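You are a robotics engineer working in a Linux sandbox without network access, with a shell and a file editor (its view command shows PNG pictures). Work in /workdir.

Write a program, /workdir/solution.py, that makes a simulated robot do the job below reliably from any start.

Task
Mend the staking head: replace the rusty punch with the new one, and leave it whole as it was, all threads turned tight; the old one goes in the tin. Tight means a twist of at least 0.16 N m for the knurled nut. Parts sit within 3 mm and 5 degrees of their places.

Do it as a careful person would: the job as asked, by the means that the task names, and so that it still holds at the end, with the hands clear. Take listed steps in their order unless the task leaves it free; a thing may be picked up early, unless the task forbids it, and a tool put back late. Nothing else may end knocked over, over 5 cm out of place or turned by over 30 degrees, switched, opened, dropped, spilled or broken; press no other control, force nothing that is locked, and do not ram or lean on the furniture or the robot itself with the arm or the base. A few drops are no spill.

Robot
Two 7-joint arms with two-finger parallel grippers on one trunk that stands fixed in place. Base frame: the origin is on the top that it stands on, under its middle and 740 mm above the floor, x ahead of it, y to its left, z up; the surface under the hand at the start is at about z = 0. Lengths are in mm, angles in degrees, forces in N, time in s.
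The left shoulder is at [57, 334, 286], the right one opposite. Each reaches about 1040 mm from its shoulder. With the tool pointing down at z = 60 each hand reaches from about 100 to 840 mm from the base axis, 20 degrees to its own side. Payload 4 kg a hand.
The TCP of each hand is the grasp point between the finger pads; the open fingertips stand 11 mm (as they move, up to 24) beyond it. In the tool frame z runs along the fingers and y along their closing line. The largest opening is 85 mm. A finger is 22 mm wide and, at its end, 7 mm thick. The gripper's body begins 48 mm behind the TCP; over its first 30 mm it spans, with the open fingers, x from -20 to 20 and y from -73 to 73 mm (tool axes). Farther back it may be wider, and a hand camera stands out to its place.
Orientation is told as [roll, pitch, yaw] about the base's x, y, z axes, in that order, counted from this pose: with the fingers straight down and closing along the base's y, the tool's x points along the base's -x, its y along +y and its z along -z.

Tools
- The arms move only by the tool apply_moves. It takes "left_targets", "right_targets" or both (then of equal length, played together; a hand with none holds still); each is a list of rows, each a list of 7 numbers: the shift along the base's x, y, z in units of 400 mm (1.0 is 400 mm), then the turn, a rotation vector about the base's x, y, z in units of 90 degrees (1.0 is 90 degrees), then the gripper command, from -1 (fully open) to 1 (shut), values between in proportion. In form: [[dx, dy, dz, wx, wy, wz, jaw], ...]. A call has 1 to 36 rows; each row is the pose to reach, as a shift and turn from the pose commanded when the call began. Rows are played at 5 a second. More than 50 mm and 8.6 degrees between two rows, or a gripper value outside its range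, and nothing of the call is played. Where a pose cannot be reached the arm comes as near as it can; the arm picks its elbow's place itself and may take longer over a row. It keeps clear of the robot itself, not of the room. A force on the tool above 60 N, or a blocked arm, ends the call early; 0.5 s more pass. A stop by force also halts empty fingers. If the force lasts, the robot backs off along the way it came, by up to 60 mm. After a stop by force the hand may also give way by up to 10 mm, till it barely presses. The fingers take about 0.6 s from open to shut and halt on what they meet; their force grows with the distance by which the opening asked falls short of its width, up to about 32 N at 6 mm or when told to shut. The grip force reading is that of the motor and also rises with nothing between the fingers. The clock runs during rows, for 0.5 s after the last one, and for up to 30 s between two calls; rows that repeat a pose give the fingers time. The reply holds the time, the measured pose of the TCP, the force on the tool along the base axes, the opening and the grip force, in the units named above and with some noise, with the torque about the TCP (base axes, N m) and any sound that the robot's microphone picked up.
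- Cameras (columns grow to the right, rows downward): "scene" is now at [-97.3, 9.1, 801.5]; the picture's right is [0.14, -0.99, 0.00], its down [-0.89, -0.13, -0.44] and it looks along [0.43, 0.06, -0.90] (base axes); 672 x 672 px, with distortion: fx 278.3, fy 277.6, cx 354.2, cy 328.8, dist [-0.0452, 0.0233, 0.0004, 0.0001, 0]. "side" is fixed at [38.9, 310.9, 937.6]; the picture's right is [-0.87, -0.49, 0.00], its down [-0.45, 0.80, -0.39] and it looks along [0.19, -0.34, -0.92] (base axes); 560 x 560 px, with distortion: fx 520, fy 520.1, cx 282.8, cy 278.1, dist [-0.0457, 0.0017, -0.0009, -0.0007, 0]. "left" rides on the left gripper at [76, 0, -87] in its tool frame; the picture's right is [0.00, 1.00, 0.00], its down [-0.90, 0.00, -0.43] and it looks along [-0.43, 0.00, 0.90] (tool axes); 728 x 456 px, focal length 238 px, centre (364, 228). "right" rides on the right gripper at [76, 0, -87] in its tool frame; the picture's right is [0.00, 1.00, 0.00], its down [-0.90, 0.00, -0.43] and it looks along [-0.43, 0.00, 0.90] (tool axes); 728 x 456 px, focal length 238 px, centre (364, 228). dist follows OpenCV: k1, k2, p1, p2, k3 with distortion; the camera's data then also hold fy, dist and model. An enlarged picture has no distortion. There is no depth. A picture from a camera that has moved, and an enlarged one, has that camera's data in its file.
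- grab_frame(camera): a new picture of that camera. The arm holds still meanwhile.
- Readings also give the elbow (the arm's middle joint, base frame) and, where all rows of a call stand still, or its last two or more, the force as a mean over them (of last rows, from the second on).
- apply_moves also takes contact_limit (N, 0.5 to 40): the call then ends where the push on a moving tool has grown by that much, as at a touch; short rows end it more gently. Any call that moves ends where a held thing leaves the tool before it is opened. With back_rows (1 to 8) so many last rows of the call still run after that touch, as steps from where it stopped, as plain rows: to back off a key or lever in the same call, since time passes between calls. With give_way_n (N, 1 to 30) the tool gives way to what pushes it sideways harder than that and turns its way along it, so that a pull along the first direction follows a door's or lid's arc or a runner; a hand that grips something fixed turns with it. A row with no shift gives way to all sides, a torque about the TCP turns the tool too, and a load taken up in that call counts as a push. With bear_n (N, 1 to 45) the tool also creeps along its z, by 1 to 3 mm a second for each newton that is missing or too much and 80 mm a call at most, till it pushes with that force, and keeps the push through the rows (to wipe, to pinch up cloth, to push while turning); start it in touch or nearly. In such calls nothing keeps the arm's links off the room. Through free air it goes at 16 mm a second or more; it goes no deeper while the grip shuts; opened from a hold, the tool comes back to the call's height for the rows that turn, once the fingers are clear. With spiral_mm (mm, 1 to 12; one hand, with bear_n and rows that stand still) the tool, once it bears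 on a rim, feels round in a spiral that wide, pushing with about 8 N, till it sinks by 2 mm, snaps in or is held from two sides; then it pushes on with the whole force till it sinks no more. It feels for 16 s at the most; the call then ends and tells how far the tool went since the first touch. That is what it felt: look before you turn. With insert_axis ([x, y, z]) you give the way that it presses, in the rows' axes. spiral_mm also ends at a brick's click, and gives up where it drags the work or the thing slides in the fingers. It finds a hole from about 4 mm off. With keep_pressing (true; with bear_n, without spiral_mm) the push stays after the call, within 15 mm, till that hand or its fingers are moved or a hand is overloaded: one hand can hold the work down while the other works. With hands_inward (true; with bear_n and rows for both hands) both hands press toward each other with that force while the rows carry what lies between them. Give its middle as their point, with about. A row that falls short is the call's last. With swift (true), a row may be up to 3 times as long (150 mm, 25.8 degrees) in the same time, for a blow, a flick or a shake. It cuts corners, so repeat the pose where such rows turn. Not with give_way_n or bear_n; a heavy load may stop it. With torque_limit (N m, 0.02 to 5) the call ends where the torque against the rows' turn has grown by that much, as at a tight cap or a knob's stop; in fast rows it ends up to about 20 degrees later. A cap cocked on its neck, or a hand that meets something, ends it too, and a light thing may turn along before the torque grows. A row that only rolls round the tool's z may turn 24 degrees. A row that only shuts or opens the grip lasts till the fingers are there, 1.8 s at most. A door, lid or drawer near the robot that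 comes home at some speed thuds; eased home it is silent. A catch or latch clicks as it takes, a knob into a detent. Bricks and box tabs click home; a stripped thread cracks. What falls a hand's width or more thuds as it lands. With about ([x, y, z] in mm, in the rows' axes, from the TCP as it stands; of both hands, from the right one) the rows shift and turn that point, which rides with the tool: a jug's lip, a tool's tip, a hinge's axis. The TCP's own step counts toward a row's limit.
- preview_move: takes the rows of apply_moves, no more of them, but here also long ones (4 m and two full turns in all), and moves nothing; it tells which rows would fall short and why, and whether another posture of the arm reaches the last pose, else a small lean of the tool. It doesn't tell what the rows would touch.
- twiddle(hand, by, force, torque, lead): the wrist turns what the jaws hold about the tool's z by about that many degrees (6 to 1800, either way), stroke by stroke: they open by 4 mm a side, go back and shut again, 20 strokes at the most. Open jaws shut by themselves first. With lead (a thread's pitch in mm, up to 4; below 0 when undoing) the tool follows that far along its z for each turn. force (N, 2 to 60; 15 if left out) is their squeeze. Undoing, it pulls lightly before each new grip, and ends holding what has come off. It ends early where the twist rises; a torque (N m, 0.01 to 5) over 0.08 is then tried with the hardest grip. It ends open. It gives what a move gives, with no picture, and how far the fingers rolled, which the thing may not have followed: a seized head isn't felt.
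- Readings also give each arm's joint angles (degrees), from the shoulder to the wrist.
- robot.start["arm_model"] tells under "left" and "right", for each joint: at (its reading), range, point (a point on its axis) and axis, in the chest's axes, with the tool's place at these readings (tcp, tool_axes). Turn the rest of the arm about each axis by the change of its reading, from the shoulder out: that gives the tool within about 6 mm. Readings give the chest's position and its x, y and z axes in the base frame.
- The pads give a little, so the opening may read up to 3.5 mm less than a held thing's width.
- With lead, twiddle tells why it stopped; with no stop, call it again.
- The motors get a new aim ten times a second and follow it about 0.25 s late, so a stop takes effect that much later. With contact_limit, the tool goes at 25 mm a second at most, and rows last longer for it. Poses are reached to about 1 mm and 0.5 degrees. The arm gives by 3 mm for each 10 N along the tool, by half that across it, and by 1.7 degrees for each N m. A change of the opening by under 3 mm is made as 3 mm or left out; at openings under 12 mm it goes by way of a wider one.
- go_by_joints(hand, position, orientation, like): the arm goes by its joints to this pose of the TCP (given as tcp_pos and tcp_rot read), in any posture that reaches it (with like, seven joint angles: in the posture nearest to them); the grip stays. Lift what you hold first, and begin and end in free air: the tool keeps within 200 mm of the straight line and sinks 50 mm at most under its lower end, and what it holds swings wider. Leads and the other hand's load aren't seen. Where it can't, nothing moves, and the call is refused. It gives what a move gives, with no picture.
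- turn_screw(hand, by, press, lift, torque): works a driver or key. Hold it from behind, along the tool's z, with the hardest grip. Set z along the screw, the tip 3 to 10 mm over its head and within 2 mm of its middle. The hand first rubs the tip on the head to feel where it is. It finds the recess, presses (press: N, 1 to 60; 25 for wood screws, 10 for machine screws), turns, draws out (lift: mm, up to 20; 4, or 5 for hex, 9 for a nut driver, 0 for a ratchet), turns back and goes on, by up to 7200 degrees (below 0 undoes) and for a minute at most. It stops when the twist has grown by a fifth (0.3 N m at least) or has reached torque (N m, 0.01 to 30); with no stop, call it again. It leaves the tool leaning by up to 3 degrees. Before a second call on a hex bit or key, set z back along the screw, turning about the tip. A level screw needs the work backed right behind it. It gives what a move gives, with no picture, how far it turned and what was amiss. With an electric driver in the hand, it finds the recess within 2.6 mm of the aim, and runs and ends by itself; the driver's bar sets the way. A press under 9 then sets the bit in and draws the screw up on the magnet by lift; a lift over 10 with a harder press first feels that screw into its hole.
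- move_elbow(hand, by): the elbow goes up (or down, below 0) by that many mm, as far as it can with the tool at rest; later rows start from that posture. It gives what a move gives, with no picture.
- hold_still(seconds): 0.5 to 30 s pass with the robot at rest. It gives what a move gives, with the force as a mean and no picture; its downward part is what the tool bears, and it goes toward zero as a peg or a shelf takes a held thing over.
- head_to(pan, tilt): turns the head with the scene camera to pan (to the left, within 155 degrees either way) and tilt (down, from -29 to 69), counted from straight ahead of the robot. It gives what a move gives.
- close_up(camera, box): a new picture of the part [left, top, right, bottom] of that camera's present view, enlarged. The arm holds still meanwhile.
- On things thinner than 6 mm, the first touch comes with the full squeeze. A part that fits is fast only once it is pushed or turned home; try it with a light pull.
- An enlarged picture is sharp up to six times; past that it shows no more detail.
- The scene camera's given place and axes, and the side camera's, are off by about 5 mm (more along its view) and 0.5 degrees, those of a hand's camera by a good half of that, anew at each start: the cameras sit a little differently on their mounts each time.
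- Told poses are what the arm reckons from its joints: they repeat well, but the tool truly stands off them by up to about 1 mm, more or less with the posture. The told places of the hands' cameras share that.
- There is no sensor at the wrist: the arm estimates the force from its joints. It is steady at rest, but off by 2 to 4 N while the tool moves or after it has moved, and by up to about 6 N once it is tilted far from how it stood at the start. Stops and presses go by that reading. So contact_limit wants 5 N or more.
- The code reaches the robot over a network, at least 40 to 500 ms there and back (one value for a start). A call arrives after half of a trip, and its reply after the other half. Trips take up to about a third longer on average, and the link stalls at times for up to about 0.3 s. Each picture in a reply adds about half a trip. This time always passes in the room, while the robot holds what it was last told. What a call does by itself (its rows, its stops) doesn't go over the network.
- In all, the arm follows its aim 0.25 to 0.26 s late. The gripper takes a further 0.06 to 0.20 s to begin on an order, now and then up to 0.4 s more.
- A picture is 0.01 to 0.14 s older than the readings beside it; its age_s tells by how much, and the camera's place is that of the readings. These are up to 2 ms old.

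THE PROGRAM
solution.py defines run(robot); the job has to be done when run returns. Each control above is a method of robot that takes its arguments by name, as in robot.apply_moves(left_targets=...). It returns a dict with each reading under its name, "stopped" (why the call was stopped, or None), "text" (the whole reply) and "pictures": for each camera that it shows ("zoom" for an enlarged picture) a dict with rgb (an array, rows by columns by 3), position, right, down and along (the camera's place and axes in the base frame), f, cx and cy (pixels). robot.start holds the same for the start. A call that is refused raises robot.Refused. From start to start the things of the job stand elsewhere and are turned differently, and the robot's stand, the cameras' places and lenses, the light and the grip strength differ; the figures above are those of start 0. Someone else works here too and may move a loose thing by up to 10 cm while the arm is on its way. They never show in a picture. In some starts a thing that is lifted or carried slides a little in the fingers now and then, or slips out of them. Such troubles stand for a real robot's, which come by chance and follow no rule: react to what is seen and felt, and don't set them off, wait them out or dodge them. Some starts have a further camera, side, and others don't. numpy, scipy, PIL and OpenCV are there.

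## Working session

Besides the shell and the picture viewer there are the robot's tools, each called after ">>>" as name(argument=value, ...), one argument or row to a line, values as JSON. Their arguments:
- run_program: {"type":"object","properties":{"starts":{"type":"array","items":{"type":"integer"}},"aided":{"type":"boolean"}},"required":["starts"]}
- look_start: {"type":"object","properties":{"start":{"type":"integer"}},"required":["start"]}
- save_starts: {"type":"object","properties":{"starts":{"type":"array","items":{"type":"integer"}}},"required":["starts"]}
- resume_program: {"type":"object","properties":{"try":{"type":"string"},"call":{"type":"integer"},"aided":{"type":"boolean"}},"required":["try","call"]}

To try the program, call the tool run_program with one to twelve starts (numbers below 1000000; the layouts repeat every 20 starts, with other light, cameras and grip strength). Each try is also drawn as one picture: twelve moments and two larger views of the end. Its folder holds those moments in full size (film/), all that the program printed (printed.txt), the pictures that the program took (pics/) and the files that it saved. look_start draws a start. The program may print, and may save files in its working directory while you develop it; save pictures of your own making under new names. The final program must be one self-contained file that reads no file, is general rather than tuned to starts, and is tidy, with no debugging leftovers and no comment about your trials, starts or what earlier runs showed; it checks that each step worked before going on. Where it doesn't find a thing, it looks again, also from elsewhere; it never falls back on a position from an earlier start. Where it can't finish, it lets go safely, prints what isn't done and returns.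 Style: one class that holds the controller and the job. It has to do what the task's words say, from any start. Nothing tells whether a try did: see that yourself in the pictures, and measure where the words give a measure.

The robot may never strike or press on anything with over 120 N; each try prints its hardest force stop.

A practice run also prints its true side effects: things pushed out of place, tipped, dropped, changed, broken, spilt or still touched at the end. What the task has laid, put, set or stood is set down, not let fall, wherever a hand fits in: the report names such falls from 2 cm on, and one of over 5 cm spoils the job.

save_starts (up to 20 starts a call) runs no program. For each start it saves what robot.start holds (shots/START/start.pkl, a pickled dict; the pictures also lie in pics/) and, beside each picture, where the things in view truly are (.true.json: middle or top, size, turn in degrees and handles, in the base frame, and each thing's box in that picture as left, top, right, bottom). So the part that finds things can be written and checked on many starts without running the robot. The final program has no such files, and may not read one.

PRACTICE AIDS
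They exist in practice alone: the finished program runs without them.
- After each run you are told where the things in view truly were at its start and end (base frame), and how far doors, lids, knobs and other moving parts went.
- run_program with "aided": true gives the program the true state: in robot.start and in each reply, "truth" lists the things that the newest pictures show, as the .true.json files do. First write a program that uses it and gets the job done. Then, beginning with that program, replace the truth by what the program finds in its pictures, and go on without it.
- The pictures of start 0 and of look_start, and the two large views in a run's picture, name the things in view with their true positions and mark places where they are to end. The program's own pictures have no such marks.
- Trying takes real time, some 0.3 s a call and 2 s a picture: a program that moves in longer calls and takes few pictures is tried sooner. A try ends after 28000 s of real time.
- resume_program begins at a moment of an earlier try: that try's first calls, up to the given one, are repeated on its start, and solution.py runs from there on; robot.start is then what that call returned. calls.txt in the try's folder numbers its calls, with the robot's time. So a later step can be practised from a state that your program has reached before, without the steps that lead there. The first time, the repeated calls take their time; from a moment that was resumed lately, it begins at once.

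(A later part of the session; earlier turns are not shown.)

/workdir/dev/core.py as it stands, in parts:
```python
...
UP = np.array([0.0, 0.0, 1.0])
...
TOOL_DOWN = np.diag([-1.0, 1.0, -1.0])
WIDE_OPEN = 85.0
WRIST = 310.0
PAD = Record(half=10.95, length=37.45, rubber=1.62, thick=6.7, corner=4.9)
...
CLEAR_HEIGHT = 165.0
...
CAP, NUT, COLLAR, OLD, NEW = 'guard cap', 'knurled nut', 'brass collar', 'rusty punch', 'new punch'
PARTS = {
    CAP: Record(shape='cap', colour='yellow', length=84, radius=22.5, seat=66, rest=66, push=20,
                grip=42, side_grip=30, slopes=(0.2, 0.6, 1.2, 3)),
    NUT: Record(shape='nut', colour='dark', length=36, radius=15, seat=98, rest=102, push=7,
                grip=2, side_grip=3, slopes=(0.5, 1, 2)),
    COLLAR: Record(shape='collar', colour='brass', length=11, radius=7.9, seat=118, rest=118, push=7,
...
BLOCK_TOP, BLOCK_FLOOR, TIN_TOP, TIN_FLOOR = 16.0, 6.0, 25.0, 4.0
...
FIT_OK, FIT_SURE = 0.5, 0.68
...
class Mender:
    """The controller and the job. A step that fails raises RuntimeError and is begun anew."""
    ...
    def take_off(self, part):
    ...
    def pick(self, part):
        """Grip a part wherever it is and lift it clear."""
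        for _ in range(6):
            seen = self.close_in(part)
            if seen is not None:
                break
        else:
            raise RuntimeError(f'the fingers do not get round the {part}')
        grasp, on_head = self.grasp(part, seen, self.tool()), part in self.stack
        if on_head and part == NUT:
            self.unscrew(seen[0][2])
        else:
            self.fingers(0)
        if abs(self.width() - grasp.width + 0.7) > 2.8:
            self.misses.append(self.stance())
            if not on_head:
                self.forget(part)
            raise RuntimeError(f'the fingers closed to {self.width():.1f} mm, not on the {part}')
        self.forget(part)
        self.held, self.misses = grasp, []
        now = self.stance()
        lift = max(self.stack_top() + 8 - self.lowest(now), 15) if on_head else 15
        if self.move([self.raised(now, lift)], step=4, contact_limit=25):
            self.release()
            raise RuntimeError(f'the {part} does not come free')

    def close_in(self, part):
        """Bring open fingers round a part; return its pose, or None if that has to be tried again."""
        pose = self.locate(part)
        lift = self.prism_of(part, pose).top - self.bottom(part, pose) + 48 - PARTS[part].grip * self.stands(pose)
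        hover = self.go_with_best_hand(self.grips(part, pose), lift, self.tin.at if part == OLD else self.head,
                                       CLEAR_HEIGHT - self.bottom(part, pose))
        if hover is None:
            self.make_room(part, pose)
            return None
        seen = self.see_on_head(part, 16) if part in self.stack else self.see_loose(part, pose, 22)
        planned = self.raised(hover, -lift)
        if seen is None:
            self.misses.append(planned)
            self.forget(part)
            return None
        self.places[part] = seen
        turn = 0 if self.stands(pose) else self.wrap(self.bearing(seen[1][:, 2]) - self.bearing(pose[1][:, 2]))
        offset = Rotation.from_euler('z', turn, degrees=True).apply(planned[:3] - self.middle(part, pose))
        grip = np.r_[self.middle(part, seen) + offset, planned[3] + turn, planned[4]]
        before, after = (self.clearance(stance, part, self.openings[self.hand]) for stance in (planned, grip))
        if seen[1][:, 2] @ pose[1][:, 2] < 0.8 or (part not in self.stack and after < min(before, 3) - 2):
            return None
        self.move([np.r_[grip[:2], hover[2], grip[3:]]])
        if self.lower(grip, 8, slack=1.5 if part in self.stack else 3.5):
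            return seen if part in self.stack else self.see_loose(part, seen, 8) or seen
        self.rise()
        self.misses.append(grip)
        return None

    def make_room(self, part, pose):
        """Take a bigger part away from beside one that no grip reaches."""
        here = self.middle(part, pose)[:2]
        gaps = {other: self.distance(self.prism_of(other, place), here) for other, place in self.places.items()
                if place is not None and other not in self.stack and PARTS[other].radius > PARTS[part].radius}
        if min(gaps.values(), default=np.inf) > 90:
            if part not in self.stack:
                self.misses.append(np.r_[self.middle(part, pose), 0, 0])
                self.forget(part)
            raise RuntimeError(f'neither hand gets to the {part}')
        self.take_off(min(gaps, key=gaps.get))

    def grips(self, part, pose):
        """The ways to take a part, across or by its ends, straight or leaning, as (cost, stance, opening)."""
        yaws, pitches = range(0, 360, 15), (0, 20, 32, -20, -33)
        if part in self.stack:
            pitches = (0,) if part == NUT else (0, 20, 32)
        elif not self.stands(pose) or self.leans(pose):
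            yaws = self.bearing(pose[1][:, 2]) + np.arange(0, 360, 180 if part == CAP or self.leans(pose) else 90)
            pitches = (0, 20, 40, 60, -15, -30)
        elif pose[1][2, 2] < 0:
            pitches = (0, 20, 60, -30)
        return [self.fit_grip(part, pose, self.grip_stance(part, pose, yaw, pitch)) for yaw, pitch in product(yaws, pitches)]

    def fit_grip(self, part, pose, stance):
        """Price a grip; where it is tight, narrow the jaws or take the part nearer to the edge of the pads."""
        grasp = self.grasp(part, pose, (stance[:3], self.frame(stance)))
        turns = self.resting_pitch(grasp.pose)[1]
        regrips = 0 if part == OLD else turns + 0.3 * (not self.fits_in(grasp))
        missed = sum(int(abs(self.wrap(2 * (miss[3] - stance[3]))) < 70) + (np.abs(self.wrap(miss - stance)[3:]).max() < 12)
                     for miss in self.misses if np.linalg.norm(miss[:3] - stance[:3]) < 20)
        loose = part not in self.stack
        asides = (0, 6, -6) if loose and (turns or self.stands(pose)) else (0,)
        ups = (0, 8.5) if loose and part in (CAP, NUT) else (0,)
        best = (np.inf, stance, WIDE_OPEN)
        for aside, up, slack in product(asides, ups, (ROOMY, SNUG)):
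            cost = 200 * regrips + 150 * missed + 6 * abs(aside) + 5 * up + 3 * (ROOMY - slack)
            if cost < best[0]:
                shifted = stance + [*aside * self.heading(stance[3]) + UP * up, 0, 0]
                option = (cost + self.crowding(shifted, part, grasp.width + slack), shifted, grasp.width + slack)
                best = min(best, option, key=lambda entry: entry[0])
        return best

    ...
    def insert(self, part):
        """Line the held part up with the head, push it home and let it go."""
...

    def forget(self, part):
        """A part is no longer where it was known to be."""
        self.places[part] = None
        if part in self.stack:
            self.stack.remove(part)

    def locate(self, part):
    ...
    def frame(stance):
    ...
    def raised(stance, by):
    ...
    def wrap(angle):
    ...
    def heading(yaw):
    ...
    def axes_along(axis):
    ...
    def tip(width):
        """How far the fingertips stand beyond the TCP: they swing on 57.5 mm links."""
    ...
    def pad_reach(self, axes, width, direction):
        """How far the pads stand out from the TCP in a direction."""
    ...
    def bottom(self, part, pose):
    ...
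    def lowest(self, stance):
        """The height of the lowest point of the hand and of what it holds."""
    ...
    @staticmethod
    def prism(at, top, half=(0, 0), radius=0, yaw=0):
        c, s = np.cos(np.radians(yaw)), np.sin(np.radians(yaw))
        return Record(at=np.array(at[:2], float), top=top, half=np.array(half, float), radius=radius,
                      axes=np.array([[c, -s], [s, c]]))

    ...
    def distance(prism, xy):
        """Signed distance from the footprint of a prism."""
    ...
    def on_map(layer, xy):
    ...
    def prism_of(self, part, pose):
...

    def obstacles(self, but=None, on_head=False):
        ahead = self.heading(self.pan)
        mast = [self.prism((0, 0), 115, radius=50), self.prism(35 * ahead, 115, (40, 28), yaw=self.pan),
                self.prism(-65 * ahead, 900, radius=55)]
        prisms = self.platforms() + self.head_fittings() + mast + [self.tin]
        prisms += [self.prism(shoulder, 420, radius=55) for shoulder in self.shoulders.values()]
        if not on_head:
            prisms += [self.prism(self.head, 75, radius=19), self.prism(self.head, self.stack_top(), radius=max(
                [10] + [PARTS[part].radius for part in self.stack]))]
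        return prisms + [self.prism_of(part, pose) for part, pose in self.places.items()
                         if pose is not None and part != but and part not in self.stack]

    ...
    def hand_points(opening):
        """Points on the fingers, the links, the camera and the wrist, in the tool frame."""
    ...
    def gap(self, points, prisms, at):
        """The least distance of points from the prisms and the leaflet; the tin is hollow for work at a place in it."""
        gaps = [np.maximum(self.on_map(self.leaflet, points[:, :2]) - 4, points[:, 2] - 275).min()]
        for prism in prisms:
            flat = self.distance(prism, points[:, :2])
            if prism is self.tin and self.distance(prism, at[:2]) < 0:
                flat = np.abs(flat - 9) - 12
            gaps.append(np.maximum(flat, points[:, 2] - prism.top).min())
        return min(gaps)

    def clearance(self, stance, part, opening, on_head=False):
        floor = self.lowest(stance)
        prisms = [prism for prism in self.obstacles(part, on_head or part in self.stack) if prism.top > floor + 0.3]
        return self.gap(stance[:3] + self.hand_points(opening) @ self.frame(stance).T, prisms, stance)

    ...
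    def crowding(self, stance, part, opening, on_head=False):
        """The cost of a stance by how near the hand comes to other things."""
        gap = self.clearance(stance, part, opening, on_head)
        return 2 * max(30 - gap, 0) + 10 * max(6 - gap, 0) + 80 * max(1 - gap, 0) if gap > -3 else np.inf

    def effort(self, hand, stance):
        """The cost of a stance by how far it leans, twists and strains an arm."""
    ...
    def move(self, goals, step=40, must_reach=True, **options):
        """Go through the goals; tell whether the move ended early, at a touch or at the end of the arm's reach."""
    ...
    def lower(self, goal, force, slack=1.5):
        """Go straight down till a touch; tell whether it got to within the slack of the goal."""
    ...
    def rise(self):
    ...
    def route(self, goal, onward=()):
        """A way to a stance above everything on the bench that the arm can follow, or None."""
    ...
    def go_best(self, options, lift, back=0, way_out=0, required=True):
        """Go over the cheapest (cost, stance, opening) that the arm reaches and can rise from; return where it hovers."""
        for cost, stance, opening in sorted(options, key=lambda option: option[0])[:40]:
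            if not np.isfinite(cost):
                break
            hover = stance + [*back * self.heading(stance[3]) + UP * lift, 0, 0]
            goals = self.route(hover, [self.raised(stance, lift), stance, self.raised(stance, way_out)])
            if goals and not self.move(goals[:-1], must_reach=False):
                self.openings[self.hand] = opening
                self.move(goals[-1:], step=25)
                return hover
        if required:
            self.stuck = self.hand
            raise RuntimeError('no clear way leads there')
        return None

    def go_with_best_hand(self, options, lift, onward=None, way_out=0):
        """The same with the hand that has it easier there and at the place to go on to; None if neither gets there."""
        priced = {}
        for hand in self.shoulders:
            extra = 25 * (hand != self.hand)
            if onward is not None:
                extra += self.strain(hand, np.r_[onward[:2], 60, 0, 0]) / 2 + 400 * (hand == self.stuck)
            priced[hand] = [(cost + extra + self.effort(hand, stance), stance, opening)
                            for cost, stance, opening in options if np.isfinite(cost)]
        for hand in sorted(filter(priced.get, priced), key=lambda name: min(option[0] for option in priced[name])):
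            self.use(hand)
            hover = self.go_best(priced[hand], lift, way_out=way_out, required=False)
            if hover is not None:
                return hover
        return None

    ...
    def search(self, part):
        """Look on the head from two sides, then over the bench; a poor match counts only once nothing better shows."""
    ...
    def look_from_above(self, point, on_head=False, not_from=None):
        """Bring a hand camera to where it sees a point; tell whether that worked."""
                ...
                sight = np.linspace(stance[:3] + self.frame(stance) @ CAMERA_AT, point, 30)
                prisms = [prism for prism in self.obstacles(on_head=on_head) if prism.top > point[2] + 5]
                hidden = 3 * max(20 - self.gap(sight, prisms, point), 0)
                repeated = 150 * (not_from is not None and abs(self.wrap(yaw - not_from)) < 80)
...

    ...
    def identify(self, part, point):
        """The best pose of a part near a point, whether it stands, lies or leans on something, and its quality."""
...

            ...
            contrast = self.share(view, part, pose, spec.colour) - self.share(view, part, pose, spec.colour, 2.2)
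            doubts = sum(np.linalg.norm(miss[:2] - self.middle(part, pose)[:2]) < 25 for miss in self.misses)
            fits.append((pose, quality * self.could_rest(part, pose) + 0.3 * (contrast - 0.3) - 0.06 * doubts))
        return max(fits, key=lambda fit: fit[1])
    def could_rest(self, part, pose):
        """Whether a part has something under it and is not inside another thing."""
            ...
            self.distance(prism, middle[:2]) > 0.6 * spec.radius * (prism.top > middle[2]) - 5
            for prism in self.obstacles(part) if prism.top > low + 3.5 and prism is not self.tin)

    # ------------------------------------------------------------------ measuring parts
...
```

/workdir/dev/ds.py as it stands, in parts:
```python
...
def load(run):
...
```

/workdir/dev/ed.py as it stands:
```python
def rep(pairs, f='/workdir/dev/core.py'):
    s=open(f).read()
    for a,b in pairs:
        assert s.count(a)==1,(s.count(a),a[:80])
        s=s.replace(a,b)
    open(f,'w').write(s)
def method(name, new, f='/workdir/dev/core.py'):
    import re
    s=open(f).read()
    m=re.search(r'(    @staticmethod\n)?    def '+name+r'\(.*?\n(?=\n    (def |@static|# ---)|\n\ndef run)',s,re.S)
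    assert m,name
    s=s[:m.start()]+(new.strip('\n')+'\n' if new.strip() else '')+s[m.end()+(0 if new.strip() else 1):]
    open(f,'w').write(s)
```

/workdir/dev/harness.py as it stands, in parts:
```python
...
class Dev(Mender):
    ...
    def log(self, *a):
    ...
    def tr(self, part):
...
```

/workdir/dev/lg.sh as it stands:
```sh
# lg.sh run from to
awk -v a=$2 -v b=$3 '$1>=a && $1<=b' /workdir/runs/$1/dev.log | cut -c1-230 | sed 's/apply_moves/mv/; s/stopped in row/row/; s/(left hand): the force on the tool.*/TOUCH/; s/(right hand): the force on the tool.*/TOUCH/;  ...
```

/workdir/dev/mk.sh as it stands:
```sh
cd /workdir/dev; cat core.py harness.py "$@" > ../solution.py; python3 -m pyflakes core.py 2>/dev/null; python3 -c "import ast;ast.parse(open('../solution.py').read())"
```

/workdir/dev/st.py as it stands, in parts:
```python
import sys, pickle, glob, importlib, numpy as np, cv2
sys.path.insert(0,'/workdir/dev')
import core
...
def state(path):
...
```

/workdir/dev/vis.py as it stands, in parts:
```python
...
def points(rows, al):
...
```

View /tmp/m.png

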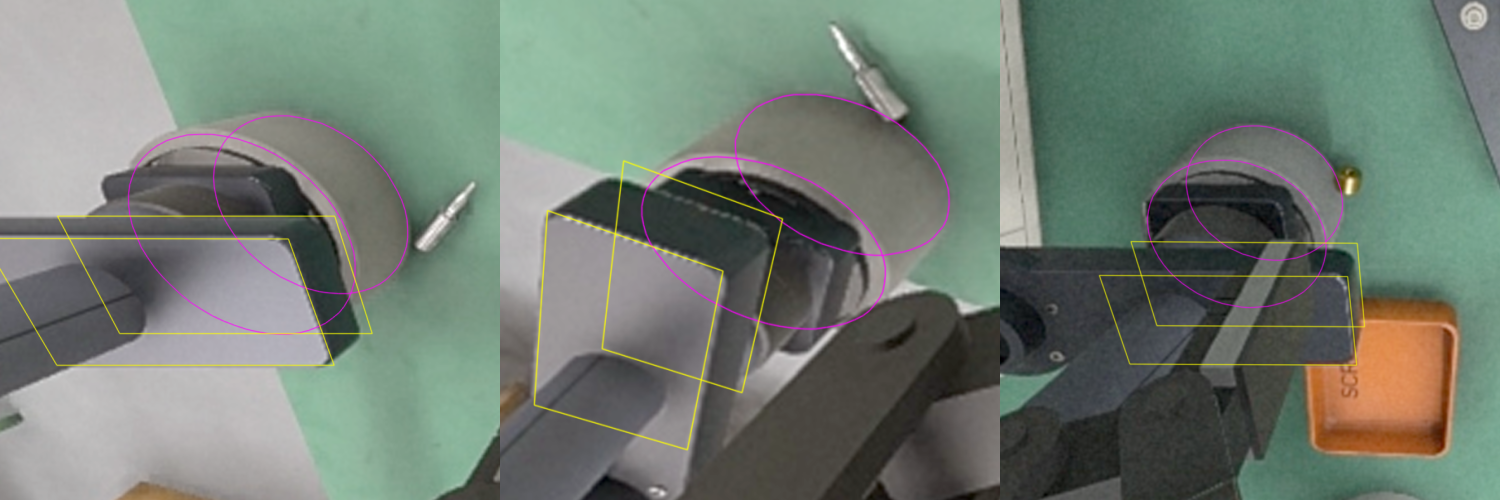

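```bash
cd /workdir; cat > /tmp/e.py <<'EOF'
import sys; sys.path.insert(0, '/workdir/dev')
from ed import *
rep([
("""    def prism(at, top, half=(0, 0), radius=0, yaw=0):
        c, s = np.cos(np.radians(yaw)), np.sin(np.radians(yaw))
        return Record(at=np.array(at[:2], float), top=top, half=np.array(half, float), radius=radius,
""", """    def prism(at, top, half=(0, 0), radius=0, yaw=0, base=-np.inf):
        c, s = np.cos(np.radians(yaw)), np.sin(np.radians(yaw))
        return Record(at=np.array(at[:2], float), base=base, top=top, half=np.array(half, float), radius=radius,
"""),
("""    def obstacles(self, but=None, on_head=False):
        ahead = self.heading(self.pan)
        mast = [self.prism((0, 0), 115, radius=50), self.prism(35 * ahead, 115, (40, 28), yaw=self.pan),
                self.prism(-65 * ahead, 900, radius=55)]
""", """    def obstacles(self, but=None, on_head=False, from_above=True):
        \"\"\"All that is in the way; for a hand that comes from above, so is the space under the mast's bracket.\"\"\"
        ahead, base = self.heading(self.pan), -np.inf if from_above else 84
        mast = [self.prism((0, 0), 47, radius=48), self.prism((0, 0), 112, (34, 34)),
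                self.prism(35 * ahead, 112, (40, 27), yaw=self.pan, base=base),
                self.prism(-65 * ahead, 900, radius=55, base=base)]
"""),
("""            gaps.append(np.maximum(flat, points[:, 2] - prism.top).min())
""", """            gaps.append(np.max([flat, points[:, 2] - prism.top, prism.base - points[:, 2]], 0).min())
"""),
("""                prisms = [prism for prism in self.obstacles(on_head=on_head) if prism.top > point[2] + 5]
""", """                prisms = [prism for prism in self.obstacles(None, on_head, False) if prism.top > point[2] + 5]
"""),
("""            for prism in self.obstacles(part) if prism.top > low + 3.5 and prism is not self.tin)
""", """            for prism in self.obstacles(part, from_above=False) if prism.base < low < prism.top - 3.5 and prism is not self.tin)
"""),
("""        pose = self.locate(part)
        lift = self.prism_of""", """        pose = self.locate(part)
        if part not in self.stack and len(self.misses_at(self.middle(part, pose))) % 2 and self.rake(part, pose):
            return None
        lift = self.prism_of"""),
("""        if hover is None:
            self.make_room(part, pose)
            return None
""", """        if hover is None:
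            if not self.make_room(part, pose):
                raise RuntimeError(f'neither hand gets to the {part}')
            return None
"""),
("""        missed = sum(int(abs(self.wrap(2 * (miss[3] - stance[3]))) < 70) + (np.abs(self.wrap(miss - stance)[3:]).max() < 12)
                     for miss in self.misses if np.linalg.norm(miss[:3] - stance[:3]) < 20)
        loose""", """        missed = self.cost_of_misses(self.middle(part, pose), stance)
        loose"""),
("200 * regrips + 150 * missed + ", "200 * regrips + missed + "),
("""            doubts = sum(np.linalg.norm(miss[:2] - self.middle(part, pose)[:2]) < 25 for miss in self.misses)
""", """            doubts = len(self.misses_at(self.middle(part, pose)))
"""),
("""            self.misses.append(self.stance())
            if not on_head""", """            self.miss(part, seen, self.stance())
            if not on_head"""),
("self.misses.append(planned)", "self.miss(part, pose, planned)"),
("self.misses.append(grip)", "self.miss(part, seen, grip)"),
("""    def forget(self, part):
""", """    def miss(self, part, pose, stance):
        \"\"\"Note a stance that has been tried in vain on a part.\"\"\"
        self.misses.append((self.middle(part, pose), stance))

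    def misses_at(self, point):
        return [stance for at, stance in self.misses if np.linalg.norm(at[:2] - point[:2]) < 20]

    def cost_of_misses(self, point, stance):
        return sum(150 * (abs(self.wrap(2 * (miss[3] - stance[3]))) < 70) + 150 * (abs(self.wrap(miss - stance)[3:]).max() < 12)
                   for miss in self.misses_at(point))

    def forget(self, part):
"""),
("""        \"\"\"Go over the cheapest (cost, stance, opening) that the arm reaches and can rise from; return where it hovers.\"\"\"
        for cost, stance, opening in sorted(options, key=lambda option: option[0])[:40]:
""", """        \"\"\"Go over the cheapest stance that the arm reaches and can rise from; return where it hovers.

        An option is (cost, stance, opening), perhaps with further stances that the arm has to get to from there.
        \"\"\"
        for cost, stance, opening, *further in sorted(options, key=lambda option: option[0])[:40]:
"""),
("""            goals = self.route(hover, [self.raised(stance, lift), stance, self.raised(stance, way_out)])
""", """            goals = self.route(hover, [self.raised(stance, lift), stance, *further, self.raised([stance, *further][-1], way_out)])
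"""),
("""            priced[hand] = [(cost + extra + self.effort(hand, stance), stance, opening)
                            for cost, stance, opening in options if np.isfinite(cost)]
""", """            priced[hand] = [(cost + extra + self.effort(hand, stance), stance, *rest)
                            for cost, stance, *rest in options if np.isfinite(cost)]
"""),
("""        gap = self.clearance(stance, part, opening, on_head)
        return 2 * max""", """        return self.cost_of_gap(self.clearance(stance, part, opening, on_head))

    @staticmethod
    def cost_of_gap(gap):
        return 2 * max"""),
("""    def clearance(self, stance, part, opening, on_head=False):
        floor = self.lowest(stance)
        prisms = [prism for prism in self.obstacles(part, on_head or part in self.stack) if prism.top > floor + 0.3]
""", """    def clearance(self, stance, part, opening, on_head=False, from_above=True):
        floor = self.lowest(stance)
        prisms = [prism for prism in self.obstacles(part, on_head or part in self.stack, from_above) if prism.top > floor + 0.3]
"""),
("WIDE_OPEN = 85.0\n", "WIDE_OPEN, SHUT = 85.0, 1.0\n"),
])
method('make_room', '''    def make_room(self, part, pose):
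        """Take a bigger part away from one that no grip reaches, or push that one out; tell whether either was done."""
        here = self.middle(part, pose)[:2]
        gaps = {other: self.distance(self.prism_of(other, place), here) for other, place in self.places.items()
                if place is not None and other not in self.stack and PARTS[other].radius > PARTS[part].radius}
        if min(gaps.values(), default=np.inf) < 90:
            self.take_off(min(gaps, key=gaps.get))
            return True
        if part in self.stack:
            return False
        if self.rake(part, pose):
            return True
        self.miss(part, pose, np.zeros(5))
        self.forget(part)
        return False

    def rake(self, part, pose):
        """Push a cornered part into the open with the shut fingers; tell whether that could be tried."""
        options = [stroke for yaw, way, price in self.ways_out(part, pose) for stroke in self.strokes(part, pose, yaw, way, price)]
        hover = self.go_with_best_hand(options, 50, way_out=CLEAR_HEIGHT)
        if hover is None:
            return False
        _, start, _, end = min(options, key=lambda option: np.abs(self.raised(option[1], 50) - hover).sum())
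        self.miss(part, pose, start)
        self.forget(part)
        if self.lower(start, 8, slack=2.5) and self.move([end], step=5, contact_limit=10):
            self.move([start], step=10)
        point = np.r_[(self.middle(part, pose) + self.stance()[:3] - start[:3])[:2], 0]
        self.rise()
        if self.look_from_above(point):
            seen, quality = self.identify(part, point)
            self.places[part] = seen if quality > FIT_SURE - 0.1 else None
        return True

    def ways_out(self, part, pose):
        """The straight pushes that bring a part from a tight place to a roomy one, as (bearing, length, cost)."""
        at = np.r_[self.middle(part, pose)[:2], self.bottom(part, pose) + 1]
        walls, tall = ([prism for prism in self.obstacles(part, from_above=above) if prism.top > at[2] + 1] for above in (0, 1))
        lengths, ways = np.arange(0, 141, 5), []
        if self.gap(at[None], tall, at) > PARTS[part].radius + 35:
            return ways
        for yaw in range(0, 360, 15):
            path = at + np.outer(lengths, self.heading(yaw))
            gaps, rooms = (np.array([self.gap(point[None], prisms, at) for point in path]) for prisms in (walls, tall))
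            blocked = np.minimum.accumulate(gaps) < min(gaps[0], PARTS[part].radius) - 2
            inside = self.on_map(self.inside, path[:, :2])
            cost = 0.4 * lengths + 4 * (45 - rooms).clip(0) + 3 * (80 - inside).clip(0)
            cost[blocked | (rooms < rooms[0] + 10) | (inside < 30)] = np.inf
            if np.isfinite(cost.min()):
                ways.append((yaw, lengths[cost.argmin()], cost.min()))
        return ways

    def strokes(self, part, pose, bearing, way, price):
        """The strokes of the fingers' broad side that push a part along a way, as (cost, start, opening, end)."""
        spec, along, middle = PARTS[part], self.heading(bearing), self.middle(part, pose)
        ground = max(self.bottom(part, pose), 0)
        share = abs(pose[1][:, 2] @ along)
        extent = share * spec.length / 2 + np.sqrt(1 - share ** 2) * spec.radius
        aim = np.r_[middle[:2], ground + min(spec.radius, 8)]
        for turn, pitch in product((90, -90), (0, 20, 40, 60, -20)):
            axes, options = self.frame([0, 0, 0, bearing + turn, pitch]), []
            end = axes[:, 2] * (self.tip(SHUT) - PAD.corner)
            for aside in range(-12, 13, 3):
                at = np.r_[(middle - end + aside * self.heading(bearing + turn))[:2], ground + 1.8 + self.pad_reach(axes, SHUT, -UP)]
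                x, _, z = (aim - at - end) @ axes
                bite = PAD.corner - np.hypot(max(abs(x) - PAD.half + PAD.corner, 0), max(z, 0))
                if bite > -0.4 * spec.radius:
                    options.append((25 * max(3 - bite, 0), np.r_[at, bearing + turn, pitch]))
            for (cost, stance), lead in product(options, (20, 55)):
                path = [stance + [*along * step, 0, 0] for step in np.linspace(-extent - lead, way - extent - 8, 7)]
                gap = np.inf
                for index in (3, 0, 6, 1, 2, 4, 5):
                    if gap > -3:
                        gap = min(gap, self.clearance(path[index], part, SHUT, from_above=index in (0, 6)))
                yield price + cost + lead / 4 + self.cost_of_gap(gap) + self.cost_of_misses(middle, stance), path[0], SHUT, path[-1]
''')
EOF
python3 /tmp/e.py; cat dev/st.py; cat > dev/t17.py <<'EOF'
from st import *
import time
cases=[('031_start117',153,NEW,(73,0,5),-45-90),('031_start114',81,COLLAR,(305.8,33.9,21.9),4),('031_start115',99,OLD,(240,-68.5,5),4),('029_start111',78,COLLAR,(55,17,8),None),('028_start68',156,NEW,(22,-51,5),None)]
import re
for run,n,part,mid,yaw in cases:
    m=Mender.__new__(Mender); m.__dict__.update(pickle.load(open(f'/workdir/runs/{run}/state_{n}.pkl','rb')))
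    m.tin.base=m.block.base=-np.inf; m.forget(part); m.misses=[]
    if yaw is None:
        t=[l for l in open(f'/workdir/runs/{run}/dev.log') if 'sightings' in l and part in l][-1]; yaw=float(re.search(r'\], ([-0-9.]+), \d+\)',t).group(1))-90
    A=m.axes_along(m.heading(yaw)); pose=(np.array(mid)-A[:,2]*PARTS[part].length/2,A)
    t=time.process_time(); W=m.ways_out(part,pose); O=[s for w in W for s in m.strokes(part,pose,*w)]
    print(run,yaw,'rest',m.could_rest(part,pose),[(a,int(b),int(c)) for a,b,c in W],len(O),'%.1fs'%(time.process_time()-t), 'best grip %.0f'%min(g[0] for g in m.grips(part,pose)))
    for o in sorted(O,key=lambda o:o[0]+min(m.effort(h,o[1]) for h in m.shoulders))[:3]: print('   ',int(o[0]) if np.isfinite(o[0]) else 'inf',np.round(o[1]).tolist(),np.round(o[3][:2]).tolist())
EOF
cd dev; timeout 500 python3 t17.py
```

```text
import sys, pickle, glob, importlib, numpy as np, cv2
sys.path.insert(0,'/workdir/dev')
import core
from core import *
from ds import mont
def state(path):
    m=core.Mender.__new__(core.Mender); m.__dict__.update(pickle.load(open('/workdir/runs/'+path,'rb'))); m.pan=getattr(m,"pan",0); m.misses=getattr(m,"misses",[]); return m
def states(run): return sorted((p.split('runs/')[1] for p in glob.glob(f'/workdir/runs/{run}/state_*.pkl')), key=lambda p:int(p.split('_')[-1][:-4]))
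def px(xy): 
    i=(np.array(xy[:2])-MAP[0,0])/CELL; return (int(round(MAP.shape[1]-1-i[1])), int(round(MAP.shape[0]-1-i[0])))
def show(im): return np.ascontiguousarray(im[::-1,::-1])
031_start117 -135 rest True [(0, 50, 20), (15, 50, 20), (30, 55, 22), (45, 65, 26), (60, 70, 28), (75, 75, 30), (90, 75, 30), (105, 80, 32), (120, 105, 79), (135, 130, 198), (225, 130, 198), (240, 105, 79), (255, 80, 32), (270, 75, 30), (285, 75, 30), (300, 70, 28), (315, 65, 26), (330, 55, 22), (345, 50, 20)] 2812 9.7s best grip inf
    133 [82.0, -76.0, 25.0, 0.0, 40.0] [82.0, 46.0]
    135 [100.0, -67.0, 25.0, 15.0, 40.0] [68.0, 56.0]
    120 [45.0, -76.0, 21.0, -30.0, 60.0] [103.0, 26.0]
031_start114 4 rest True [(0, 75, 30), (75, 70, 28), (255, 115, 46), (270, 100, 40), (285, 80, 32), (300, 45, 18), (315, 55, 22), (330, 60, 24), (345, 65, 26)] 1512 3.9s best grip 614
    422 [325.0, 59.0, 40.0, 165.0, 0.0] [292.0, -64.0]
    427 [318.0, 62.0, 40.0, 180.0, 0.0] [318.0, -50.0]
    439 [318.0, 97.0, 40.0, 180.0, 0.0] [318.0, -50.0]
031_start115 4 rest True [(0, 105, 114), (180, 105, 42), (195, 85, 79), (210, 55, 72), (225, 45, 51), (240, 45, 22), (255, 45, 18), (270, 40, 16), (285, 45, 18), (300, 45, 22), (315, 50, 38), (330, 70, 55), (345, 90, 80)] 1924 6.1s best grip 113
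    169 [284.0, -78.0, 26.0, 90.0, 0.0] [167.0, -77.0]
    178 [319.0, -78.0, 26.0, 90.0, 0.0] [167.0, -77.0]
    203 [284.0, -80.0, 26.0, 90.0, 0.0] [167.0, -80.0]
029_start111 79.0 rest True [(0, 55, 77), (15, 50, 86), (30, 55, 87), (45, 55, 70), (60, 55, 48), (75, 60, 24), (90, 60, 24), (105, 75, 30), (120, 90, 36), (270, 65, 124), (285, 65, 130), (300, 70, 118), (315, 75, 73), (330, 75, 45), (345, 55, 69)] 2520 6.4s best grip inf
    inf [26.0, 5.0, 26.0, 90.0, 0.0] [93.0, 5.0]
    inf [-9.0, 5.0, 26.0, 90.0, 0.0] [93.0, 5.0]
    inf [26.0, 8.0, 26.0, 90.0, 0.0] [93.0, 8.0]
028_start68 30.0 rest True [(0, 95, 38), (15, 105, 42), (30, 115, 46), (45, 135, 54), (195, 45, 140), (210, 45, 88), (225, 55, 28), (240, 50, 20), (255, 45, 18), (270, 40, 16), (285, 40, 16), (300, 40, 16), (315, 40, 16), (330, 45, 18), (345, 70, 29)] 2220 6.3s best grip 395
    235 [-17.0, -78.0, 27.0, 105.0, -20.0] [96.0, -47.0]
    243 [-18.0, -75.0, 27.0, 105.0, -20.0] [95.0, -44.0]
    243 [-51.0, -87.0, 27.0, 105.0, -20.0] [96.0, -47.0]
```

```bash
cd /workdir; cat > dev/f_res.py <<'EOF'
CASES = {355: ('031_start117/state_153.pkl', NEW, 'fit the ' + NEW, 'left'), 228: ('031_start114/state_81.pkl', COLLAR, 'take off the ' + COLLAR, 'right'),
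         271: ('031_start115/state_99.pkl', OLD, 'put the', 'left'), 216: ('029_start111/state_78.pkl', COLLAR, 'take off the ' + COLLAR, 'right'),
         371: ('028_start68/state_156.pkl', NEW, 'fit the ' + NEW, 'left')}
class F(Dev):
    def __init__(self, robot):
        global RESUME, FROM
        RESUME, part, FROM, hand = CASES[min(CASES, key=lambda t: abs(t - robot.start['clock']))]
        super().__init__(robot); print(RESUME)
        self.tin.base = self.block.base = -np.inf; self.forget(part); self.hand = hand; self.openings[hand] = 0; self.may_stay_in_tin = False; self.misses = []; self.done = 0
        if hand not in self.mounts: self.mounts[hand] = pickle.load(open(max(__import__('glob').glob('/workdir/runs/' + RESUME.split('/')[0] + '/state_*'), key=os.path.getmtime), 'rb'))['mounts'][hand]
    def attempt(self, title, step, arguments):
        if self.skip and self.skip not in title: return True
        self.done += 1
        if self.done > 1: return True
        self.rise()
        return super().attempt(title, step, arguments)
    def rake(self, part, pose):
        self.log('RAKE', np.round(self.middle(part, pose)), self.tr(part)); r = super().rake(part, pose); self.log('RAKED', r, self.places[part] and np.round(self.middle(part, self.places[part])), self.tr(part)); print('rake', r, self.n); return r
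ATTEMPTS = 2
DEV = F
EOF
sh dev/mk.sh f_res.py; sed -n '176,180p' runs/031_start117/calls.txt; sed -n '91,93p' runs/031_start114/calls.txt; sed -n '121,123p' runs/031_start115/calls.txt;  sed -n '179,181p' runs/028_start68/calls.txt
```

```text
176 348.5 s preview_move
177 352.3 s apply_moves
178 354.9 s hold_still
179 356.2 s apply_moves
180 356.3 s preview_move
91 225.6 s apply_moves
92 228.2 s hold_still
93 229.7 s apply_moves
121 268.3 s apply_moves
122 270.9 s hold_still
123 272.4 s apply_moves
179 368.4 s apply_moves
180 371.1 s hold_still
181 372.5 s apply_moves
```

>>> resume_program(
  try="031_start114",
  call=92,
  aided=true,
)

```text
start 114: the program ran to its end; ended at 609 s after 235 calls; force stops 0; side effects: none; picture: runs/032_start114/film.png
truly, at the start (base frame, mm): staking head middle [265.0, 36.0, 52.0], turned -36.0 degrees; new punch middle [206.0, -130.0, 30.0], turned -58.0 degrees; guard cap middle [265.0, 36.0, 108.0], turned -36.0 degrees; tin top [181.0, 294.0, 4.0], turned -89.0 degrees; staking head leaflet middle [531.0, 81.0, 133.0], turned -86.0 degrees; blue air hose middle [493.0, 440.0, 4.0]; punch block middle [199.0, -135.0, 8.0], turned -58.0 degrees; blue hose plug middle [471.0, 552.0, 7.0], turned 180.0 degrees; blue hose plug middle [515.0, 552.0, 7.0], turned -180.0 degrees; blue hose plug middle [557.0, 552.0, 7.0], turned -180.0 degrees; tin middle [181.0, 294.0, 13.0], turned -89.0 degrees; black air hose middle [493.0, -295.0, 4.0]
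truly, at the end (base frame, mm): staking head middle [265.0, 36.0, 52.0], turned -37.0 degrees; new punch middle [206.0, -130.0, 30.0], turned -58.0 degrees; brass collar middle [340.0, -120.0, 8.0], turned -170.0 degrees; knurled nut middle [320.0, 190.0, 18.0], turned -25.0 degrees; guard cap middle [160.0, 140.0, 42.0], turned -16.0 degrees; rusty punch middle [265.0, 36.0, 118.0], turned -33.0 degrees; tin top [181.0, 294.0, 4.0], turned -89.0 degrees; punch block middle [199.0, -135.0, 8.0], turned -58.0 degrees; black air hose middle [493.0, -295.0, 4.0]; staking head leaflet middle [531.0, 81.0, 133.0], turned -86.0 degrees; black hose plug middle [471.0, -407.0, 7.0], turned 0.0 degrees; black hose plug middle [515.0, -407.0, 7.0], turned 0.0 degrees; black hose plug middle [557.0, -407.0, 7.0], turned 0.0 degrees; blue hose plug middle [471.0, 552.0, 7.0], turned 180.0 degrees; blue air hose middle [493.0, 440.0, 4.0]; blue hose plug middle [515.0, 552.0, 7.0], turned -180.0 degrees
031_start114/state_81.pkl
search brass collar 1
rake True 37
rake True 56
search brass collar 56
search brass collar 100
rake True 187
Trying to take off the brass collar: the fingers do not get round the brass collar.
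search brass collar 190
slid brass collar 230
The staking head is mended.
```

```bash
cd /workdir; sh dev/lg.sh 032_start114 26 235 | grep -v "  fit" | grep "RAKE\|found\|'cl'\|ROOM\|RAISED\|hold\|sightings" | cut -c1-190
```

```text
26 t270 r RAKE [306.  33.  22.] ([305.0,33.0,22.0],-86.0,90)
30 t281 r mv [310,1.7,40.4,165.0,-0.1] w 0.0 F [0.6,-2.1,1.5] {'cl': 8}  
31 t283 r mv [311.5,8.9,39.4,165.8,-0.2] w 0.0 F [-1.8,-5.3,0.3] {'cl': 10} row 5 TOUCH
37 t291 r RAKED True [306.  34.  22.] ([305.0,33.0,22.0],-86.0,90)
43 t302 r mv [307.5,32.9,78.5,-175.3,-15.1] w 35.2 F [0.8,-2.8,1.6] {'cl': 8} row 10 TOUCH
44 t303 r mv [307.6,34.4,79.2,-175.3,-15.1] w 35.2 F [1.0,-1.5,1.1] {'cl': 8} row 4 TOUCH
45 t305 r RAKE [306.  33.  22.] ([305.0,33.0,22.0],-86.0,90)
49 t316 r mv [318.0,61.9,39.8,-179.9,0.1] w 0.0 F [-0.3,-3.0,1.5] {'cl': 8}  
50 t317 r mv [318.2,55.0,40.5,-179.7,0.4] w 0.0 F [-0.2,-2.2,0.9] {'cl': 10} row 4 TOUCH
56 t324 r RAKED True None ([305.0,33.0,22.0],-87.0,90)
67 t344 r sightings v9 brass collar [[311.0,69.0,14.0],[326.0,170,0.0],[164.0,112.0,0.0],[314.0,16.0,14.0]] ([305.0,33.0,22.0],-87.0,90)
87 t369 r sightings v16 brass collar [[305.0,33.0,14.0],[492.0,-68.0,0.0],[504.0,94.0,0.0],[512.0,-94.0,0.0]] ([305.0,33.0,22.0],-87.0,90)
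95 t379 r sightings v21 brass collar [[306.0,34.0,14.0],[500,-80,0.0],[520,96.0,0.0],[528.0,-98.0,0.0]] ([305.0,33.0,22.0],-87.0,90)
96 t379 r found [306.1  33.5  21.9] [-1.   -0.05 -0.  ] ([305.0,33.0,22.0],-87.0,90)
115 t419 r sightings v24 brass collar [[311.0,69.0,14.0],[324.0,170,0.0],[166.0,112.0,0.0],[314.0,16.0,14.0]] ([305.0,33.0,22.0],-87.0,90)
135 t447 r sightings v31 brass collar [[305.0,33.0,14.0],[504.0,94.0,0.0],[492.0,-68.0,0.0],[512.0,-94.0,0.0]] ([305.0,33.0,22.0],-87.0,90)
143 t457 r sightings v36 brass collar [[306.0,34.0,14.0],[500,-80,0.0],[518.0,96.0,0.0],[528.0,-98.0,0.0]] ([305.0,33.0,22.0],-87.0,90)
151 t467 r sightings v41 brass collar [[306.0,33.0,14.0],[230,234.0,0.0],[158.0,226.0,0.0],[208.0,226.0,0.0]] ([305.0,33.0,22.0],-87.0,90)
159 t481 r sightings v46 brass collar [[311.0,33.0,14.0],[508.0,-68.0,0.0],[554.0,-98.0,0.0],[516.0,-90,0.0]] ([305.0,33.0,22.0],-87.0,90)
167 t492 r sightings v51 brass collar [[234.0,248.0,0.0],[234.0,282.0,0.0],[218.0,230,0.0],[232.0,334.0,0.0]] ([305.0,33.0,22.0],-87.0,90)
175 t505 r sightings v56 brass collar [[305.0,34.0,14.0],[348.0,12.0,0.0],[213.0,-102.0,16.0],[290,-38.0,0.0]] ([305.0,33.0,22.0],-87.0,90)
176 t505 r found [306.3  33.4  21.9] [-1.   -0.05 -0.  ] ([305.0,33.0,22.0],-87.0,90)
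176 t505 r RAKE [306.  33.  22.] ([305.0,33.0,22.0],-87.0,90)
180 t521 r mv [307.8,3.5,40.6,-15.0,0.0] w 0.0 F [1.4,-2.7,1.0] {'cl': 8}  
181 t524 r mv [316.4,36.7,39.5,-15.1,0.2] w 0.0 F [-0.5,-4.5,0.8] {'cl': 10} row 10 TOUCH
187 t533 r RAKED True None ([307.0,56.0,22.0],-76.0,90)
199 t553 r sightings v60 brass collar [[324.0,170,0.0],[172.0,114.0,0.0],[314.0,16.0,14.0],[313.0,69.0,14.0]] ([307.0,56.0,22.0],-76.0,90)
217 t576 r found [307.4  56.3  21.9] [0.97 0.24 0.  ] ([307.0,56.0,22.0],-76.0,90)
223 t589 r mv [316.3,59.1,42.2,-165.2,-0.2] w 34.4 F [-0.5,-2.8,3.2] {'cl': 8} row 18 TOUCH
226 t593 r mv [316.0,59.0,57.6,-165.3,-0.1] w 15.6 F [-0.6,-3.0,-1.3] {'cl': 25}  
230 t601 r hold brass collar [-15.7   0.   19.7] pitch -0.5 SLID ([340,-119.0,32.0],-170,90)
232 t606 r mv [342.1,-129.9,27.8,100.3,-0.3] w 15.6 F [0.5,-2.1,1.7] {'cl': 6} row 14 TOUCH
```

```bash
cd /workdir; cat > /tmp/e.py <<'EOF'
import sys; sys.path.insert(0, '/workdir/dev')
from ed import *
rep([
("""    def miss(self, part, pose, stance):
        \"\"\"Note a stance that has been tried in vain on a part.\"\"\"
        self.misses.append((self.middle(part, pose), stance))

    def misses_at(self, point):
        return [stance for at, stance in self.misses if np.linalg.norm(at[:2] - point[:2]) < 20]

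    def cost_of_misses(self, point, stance):
        return sum(150 * (abs(self.wrap(2 * (miss[3] - stance[3]))) < 70) + 150 * (abs(self.wrap(miss - stance)[3:]).max() < 12)
                   for miss in self.misses_at(point))
""", """    def miss(self, part, pose, stance, doubt):
        \"\"\"Note a stance that has been tried in vain, and how much that speaks against the part being there.\"\"\"
        self.misses.append(Record(at=self.middle(part, pose)[:2], stance=stance, doubt=doubt))

    def misses_at(self, point):
        return [miss for miss in self.misses if np.linalg.norm(miss.at - point[:2]) < 20]

    def cost_of_misses(self, point, stance):
        changes = [self.wrap(miss.stance - stance)[3:] for miss in self.misses_at(point)]
        return sum(150 * (abs(self.wrap(2 * change[0])) < 70) + 150 * (abs(change).max() < 12) for change in changes)
"""),
("self.miss(part, seen, self.stance())", "self.miss(part, seen, self.stance(), 0.04)"),
("self.miss(part, pose, planned)", "self.miss(part, pose, planned, 0.06)"),
("self.miss(part, seen, grip)", "self.miss(part, seen, grip, 0.015)"),
("self.miss(part, pose, np.zeros(5))", "self.miss(part, pose, np.zeros(5), 0.06)"),
("self.miss(part, pose, start)", "self.miss(part, pose, start, 0.015)"),
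("doubts = len(self.misses_at(self.middle(part, pose)))", "doubt = sum(miss.doubt for miss in self.misses_at(self.middle(part, pose)))"),
("- 0.06 * doubts", "- doubt"),
("if prism.top > at[2] + 1] for above", "if prism.top > at[2] + 3] for above"),
("""            for aside in range(-12, 13, 3):
                at = np.r_[(middle - end + aside * self.heading(bearing + turn))[:2], ground + 1.8 + self.pad_reach(axes, SHUT, -UP)]
""", """            for aside, up in product(range(-12, 13, 3), (1.8, 4.6) if ground > BLOCK_FLOOR else (1.8,)):
                at = np.r_[(middle - end + aside * self.heading(bearing + turn))[:2], ground + up + self.pad_reach(axes, SHUT, -UP)]
"""),
("options.append((25 * max(3 - bite, 0), np.r_", "options.append((25 * max(3 - bite, 0) + 5 * up, np.r_"),
("for turn, pitch in product((90, -90), (0, 20, 40, 60, -20)):", "for turn, pitch in product((90, -90), (0, 15, 30, 48, 65, -15, -30)):"),
])
EOF
python3 /tmp/e.py; cd dev; timeout 500 python3 t17.py
```

```text
031_start117 -135 rest True [(0, 50, 20), (15, 50, 20), (30, 55, 22), (45, 65, 26), (60, 70, 28), (75, 75, 30), (90, 75, 30), (105, 80, 32), (120, 105, 79), (135, 130, 198), (225, 130, 198), (240, 105, 79), (255, 80, 32), (270, 75, 30), (285, 75, 30), (300, 70, 28), (315, 65, 26), (330, 55, 22), (345, 50, 20)] 3724 10.3s best grip inf
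    105 [84.0, -76.0, 24.0, 0.0, 48.0] [84.0, 46.0]
    129 [64.0, -79.0, 24.0, -15.0, 48.0] [95.0, 39.0]
    128 [81.0, -76.0, 24.0, 0.0, 48.0] [81.0, 46.0]
031_start114 4 rest True [(0, 45, 18), (15, 45, 18), (30, 50, 20), (45, 50, 20), (60, 55, 22), (75, 55, 22), (240, 90, 36), (255, 80, 32), (270, 65, 26), (285, 50, 20), (300, 40, 17), (315, 40, 16), (330, 40, 16), (345, 40, 16)] 6160 10.6s best grip 614
    462 [325.0, 59.0, 40.0, 165.0, 0.0] [301.0, -30.0]
    462 [325.0, 59.0, 40.0, 345.0, 0.0] [301.0, -30.0]
    469 [334.0, 93.0, 40.0, 345.0, 0.0] [301.0, -30.0]
031_start115 4 rest True [(0, 105, 114), (180, 105, 42), (195, 85, 79), (210, 55, 72), (225, 45, 51), (240, 45, 22), (255, 45, 18), (270, 40, 16), (285, 45, 18), (300, 45, 22), (315, 50, 38), (330, 70, 55), (345, 90, 80)] 2548 6.9s best grip 113
    178 [284.0, -78.0, 26.0, 90.0, 0.0] [167.0, -77.0]
    187 [319.0, -78.0, 26.0, 90.0, 0.0] [167.0, -77.0]
    212 [284.0, -80.0, 26.0, 90.0, 0.0] [167.0, -80.0]
029_start111 79.0 rest True [(0, 55, 77), (15, 50, 86), (30, 55, 87), (45, 55, 70), (60, 55, 48), (75, 60, 24), (90, 60, 24), (105, 75, 30), (120, 90, 36), (270, 65, 124), (285, 65, 130), (300, 70, 118), (315, 75, 73), (330, 75, 45), (345, 55, 69)] 3420 7.3s best grip inf
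    677 [22.0, 76.0, 26.0, 405.0, 30.0] [109.0, -10.0]
    inf [26.0, 5.0, 26.0, 90.0, 0.0] [93.0, 5.0]
    inf [-9.0, 5.0, 26.0, 90.0, 0.0] [93.0, 5.0]
028_start68 30.0 rest True [(0, 95, 38), (15, 105, 42), (30, 115, 46), (45, 135, 54), (195, 45, 140), (210, 45, 88), (225, 55, 28), (240, 50, 20), (255, 45, 18), (270, 40, 16), (285, 40, 16), (300, 40, 16), (315, 40, 16), (330, 45, 18), (345, 70, 29)] 2940 6.8s best grip 395
    255 [-17.0, -76.0, 27.0, 105.0, -15.0] [96.0, -46.0]
    256 [-51.0, -85.0, 27.0, 105.0, -15.0] [96.0, -46.0]
    330 [-52.0, -82.0, 27.0, 105.0, -15.0] [95.0, -43.0]
```

```bash
cd /workdir/dev; cat > t18.py <<'EOF'
from st import *
def why(m,stance,part,fa):
    P=stance[:3]+m.hand_points(SHUT)@m.frame(stance).T; fl=m.lowest(stance); out=[]
    for p in m.obstacles(part,False,fa):
        if p.top>fl+.3:
            g=np.max([m.distance(p,P[:,:2]),P[:,2]-p.top,p.base-P[:,2]],0); out.append((round(g.min(),1),np.int32(p.at).tolist(),int(p.top),np.int32(m.hand_points(SHUT)[g.argmin()]).tolist()))
    return sorted(out)[:2]
for run,n,part,mid,yaw,bs,ps in [('031_start114',81,COLLAR,(305.8,33.9,21.9),4,(60,),(-15,-30,30)),('029_start111',78,COLLAR,(55,17,8),79,(105,285),(-30,48,65))]:
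    m=state(f'{run}/state_{n}.pkl'); m.tin.base=m.block.base=-np.inf; m.forget(part); m.misses=[]; print(m.head,m.head_yaw)
    A=m.axes_along(m.heading(yaw)); pose=(np.array(mid)-A[:,2]*PARTS[part].length/2,A)
    for b in bs:
        O=list(m.strokes(part,pose,b,55,0))
        for p in ps:
            best=None
            for o in O:
                if o[1][4]!=p: continue
                w=min((why(m,o[1]+(o[3]-o[1])*i/6,part,i in(0,6)),i) for i in (0,2,3,6))
                if best is None or w>best[0]: best=(w,np.int32(o[1]).tolist())
            print(b,p,best)
EOF
timeout 500 python3 t18.py
```

```text
[266.22421349  37.12712769   0.33061046] 55
60 -15 (([(np.float64(9.2), [266, 37], 66, [-11, -7, 22]), (np.float64(17.4), [266, 37], 75, [-11, 0, 22])], 3), [288, -30, 43, 150, -15])
60 -30 (([(np.float64(3.3), [266, 37], 66, [-11, -7, 22]), (np.float64(11.5), [266, 37], 75, [-11, 0, 22])], 3), [286, -29, 43, 150, -30])
60 30 (([(np.float64(3.3), [266, 37], 66, [11, 7, 22]), (np.float64(10.3), [266, 37], 142, [80, -6, -76])], 3), [286, -29, 43, -30, 30])
[180.51780632  89.32970745   0.84743476] 20
105 -30 (([(np.float64(-17.8), [180, 89], 66, [100, -6, -76]), (np.float64(-15.5), [35, 0], 112, [-20, 47, -26])], 6), [77, -42, 26, 195, -30])
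105 48 (([(np.float64(-8.9), [200, -49], 84, [-31, -31, -111]), (np.float64(0.8), [35, 0], 112, [20, 58, -26])], 0), [85, -40, 24, 15, 48])
105 65 (([(np.float64(-22.1), [180, 89], 66, [-44, 0, -129]), (np.float64(-15.0), [180, 89], 75, [-44, 0, -129])], 6), [79, -42, 20, 15, 65])
285 -30 (([(np.float64(-17.7), [35, 0], 112, [-7, -13, 16]), (np.float64(1.8), [200, -49], 84, [80, 46, -115])], 6), [53, 46, 26, 195, -30])
285 48 (([(np.float64(-12.9), [35, 0], 112, [11, 7, 22]), (np.float64(3.3), [200, -49], 84, [-21, -38, -111])], 6), [67, 49, 24, 375, 48])
285 65 (([(np.float64(-22.4), [180, 89], 66, [-42, 11, -120]), (np.float64(-15.1), [180, 89], 75, [-42, 11, -120])], 2), [49, 81, 20, 375, 65])
```

```bash
cd /workdir/dev; cat > /tmp/t.py <<'EOF'
exec(open('/workdir/dev/t18.py').read().split('for run')[0])
m=state('031_start114/state_81.pkl'); part=COLLAR; m.tin.base=m.block.base=-np.inf; m.forget(part); m.misses=[]
A=m.axes_along(m.heading(4)); pose=(np.array((305.8,33.9,21.9))-A[:,2]*5.5,A)
for o in m.strokes(part,pose,60,55,0):
    if o[1][4]==-15 and o[1][3]==150 and o[1][2]>42: print(o[0],np.int32(o[1]).tolist(),[round(m.clearance(o[1]+(o[3]-o[1])*i/6,part,SHUT),1) for i in range(7)], why(m,o[3],part,True)[0])
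EOF
timeout 100 python3 -c "import sys; sys.path.insert(0,'.'); exec(open('/tmp/t.py').read())" | sed 's/np.float64//g' | head -12
```

```text
inf [305, 0, 43, 150, -15] [(10.6), (9.6), (7.5), (0.6), (-4.0), (-4.0), (-4.0)] ((12.6), [266, 37], 66, [-20, 36, -26])
inf [288, -30, 43, 150, -15] [(13.2), (12.1), (10.6), (9.2), (0.6), (-4.0), (-4.0)] ((12.6), [266, 37], 66, [-20, 36, -26])
inf [303, 1, 43, 150, -15] [(7.6), (6.6), (5.6), (1.7), (-2.1), (-4.0), (-4.0)] ((9.6), [266, 37], 66, [-20, 36, -26])
inf [285, -29, 43, 150, -15] [(10.2), (9.1), (7.7), (6.2), (1.7), (-4.0), (-4.0)] ((9.6), [266, 37], 66, [-20, 36, -26])
inf [300, 2, 43, 150, -15] [(4.6), (3.6), (2.6), (2.3), (-0.2), (-4.0), (-4.0)] ((7.8), [266, 37], 66, [-20, 26, -26])
inf [282, -27, 43, 150, -15] [(7.8), (6.2), (4.7), (3.2), (2.3), (-4.0), (-4.0)] ((7.8), [266, 37], 66, [-20, 26, -26])
inf [297, 4, 43, 150, -15] [(1.6), (0.6), (-0.4), (-0.7), (0.8), (-4.0), (-4.0)] ((7.6), [266, 37], 66, [-15, 24, -12])
inf [280, -26, 43, 150, -15] [(7.8), (3.2), (1.7), (0.2), (-0.7), (-0.2), (-4.0)] ((7.6), [266, 37], 66, [-15, 24, -12])
inf [295, 5, 43, 150, -15] [(-1.4), (-2.4), (-3.3), (-3.6), (0.6), (-2.1), (-4.0)] ((6.4), [266, 37], 66, [-15, 24, -12])
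inf [277, -24, 43, 150, -15] [(5.4), (0.2), (-1.3), (-2.8), (-3.6), (1.5), (-4.0)] ((6.4), [266, 37], 66, [-15, 24, -12])
inf [292, 7, 43, 150, -15] [(-4.4), (-5.4), (-6.3), (-6.0), (-1.0), (-1.3), (-4.0)] ((6.1), [266, 37], 66, [-15, 24, -12])
inf [275, -23, 43, 150, -15] [(2.4), (-2.8), (-4.3), (-5.8), (-5.9), (-1.5), (-4.0)] ((6.1), [266, 37], 66, [-15, 24, -12])
```

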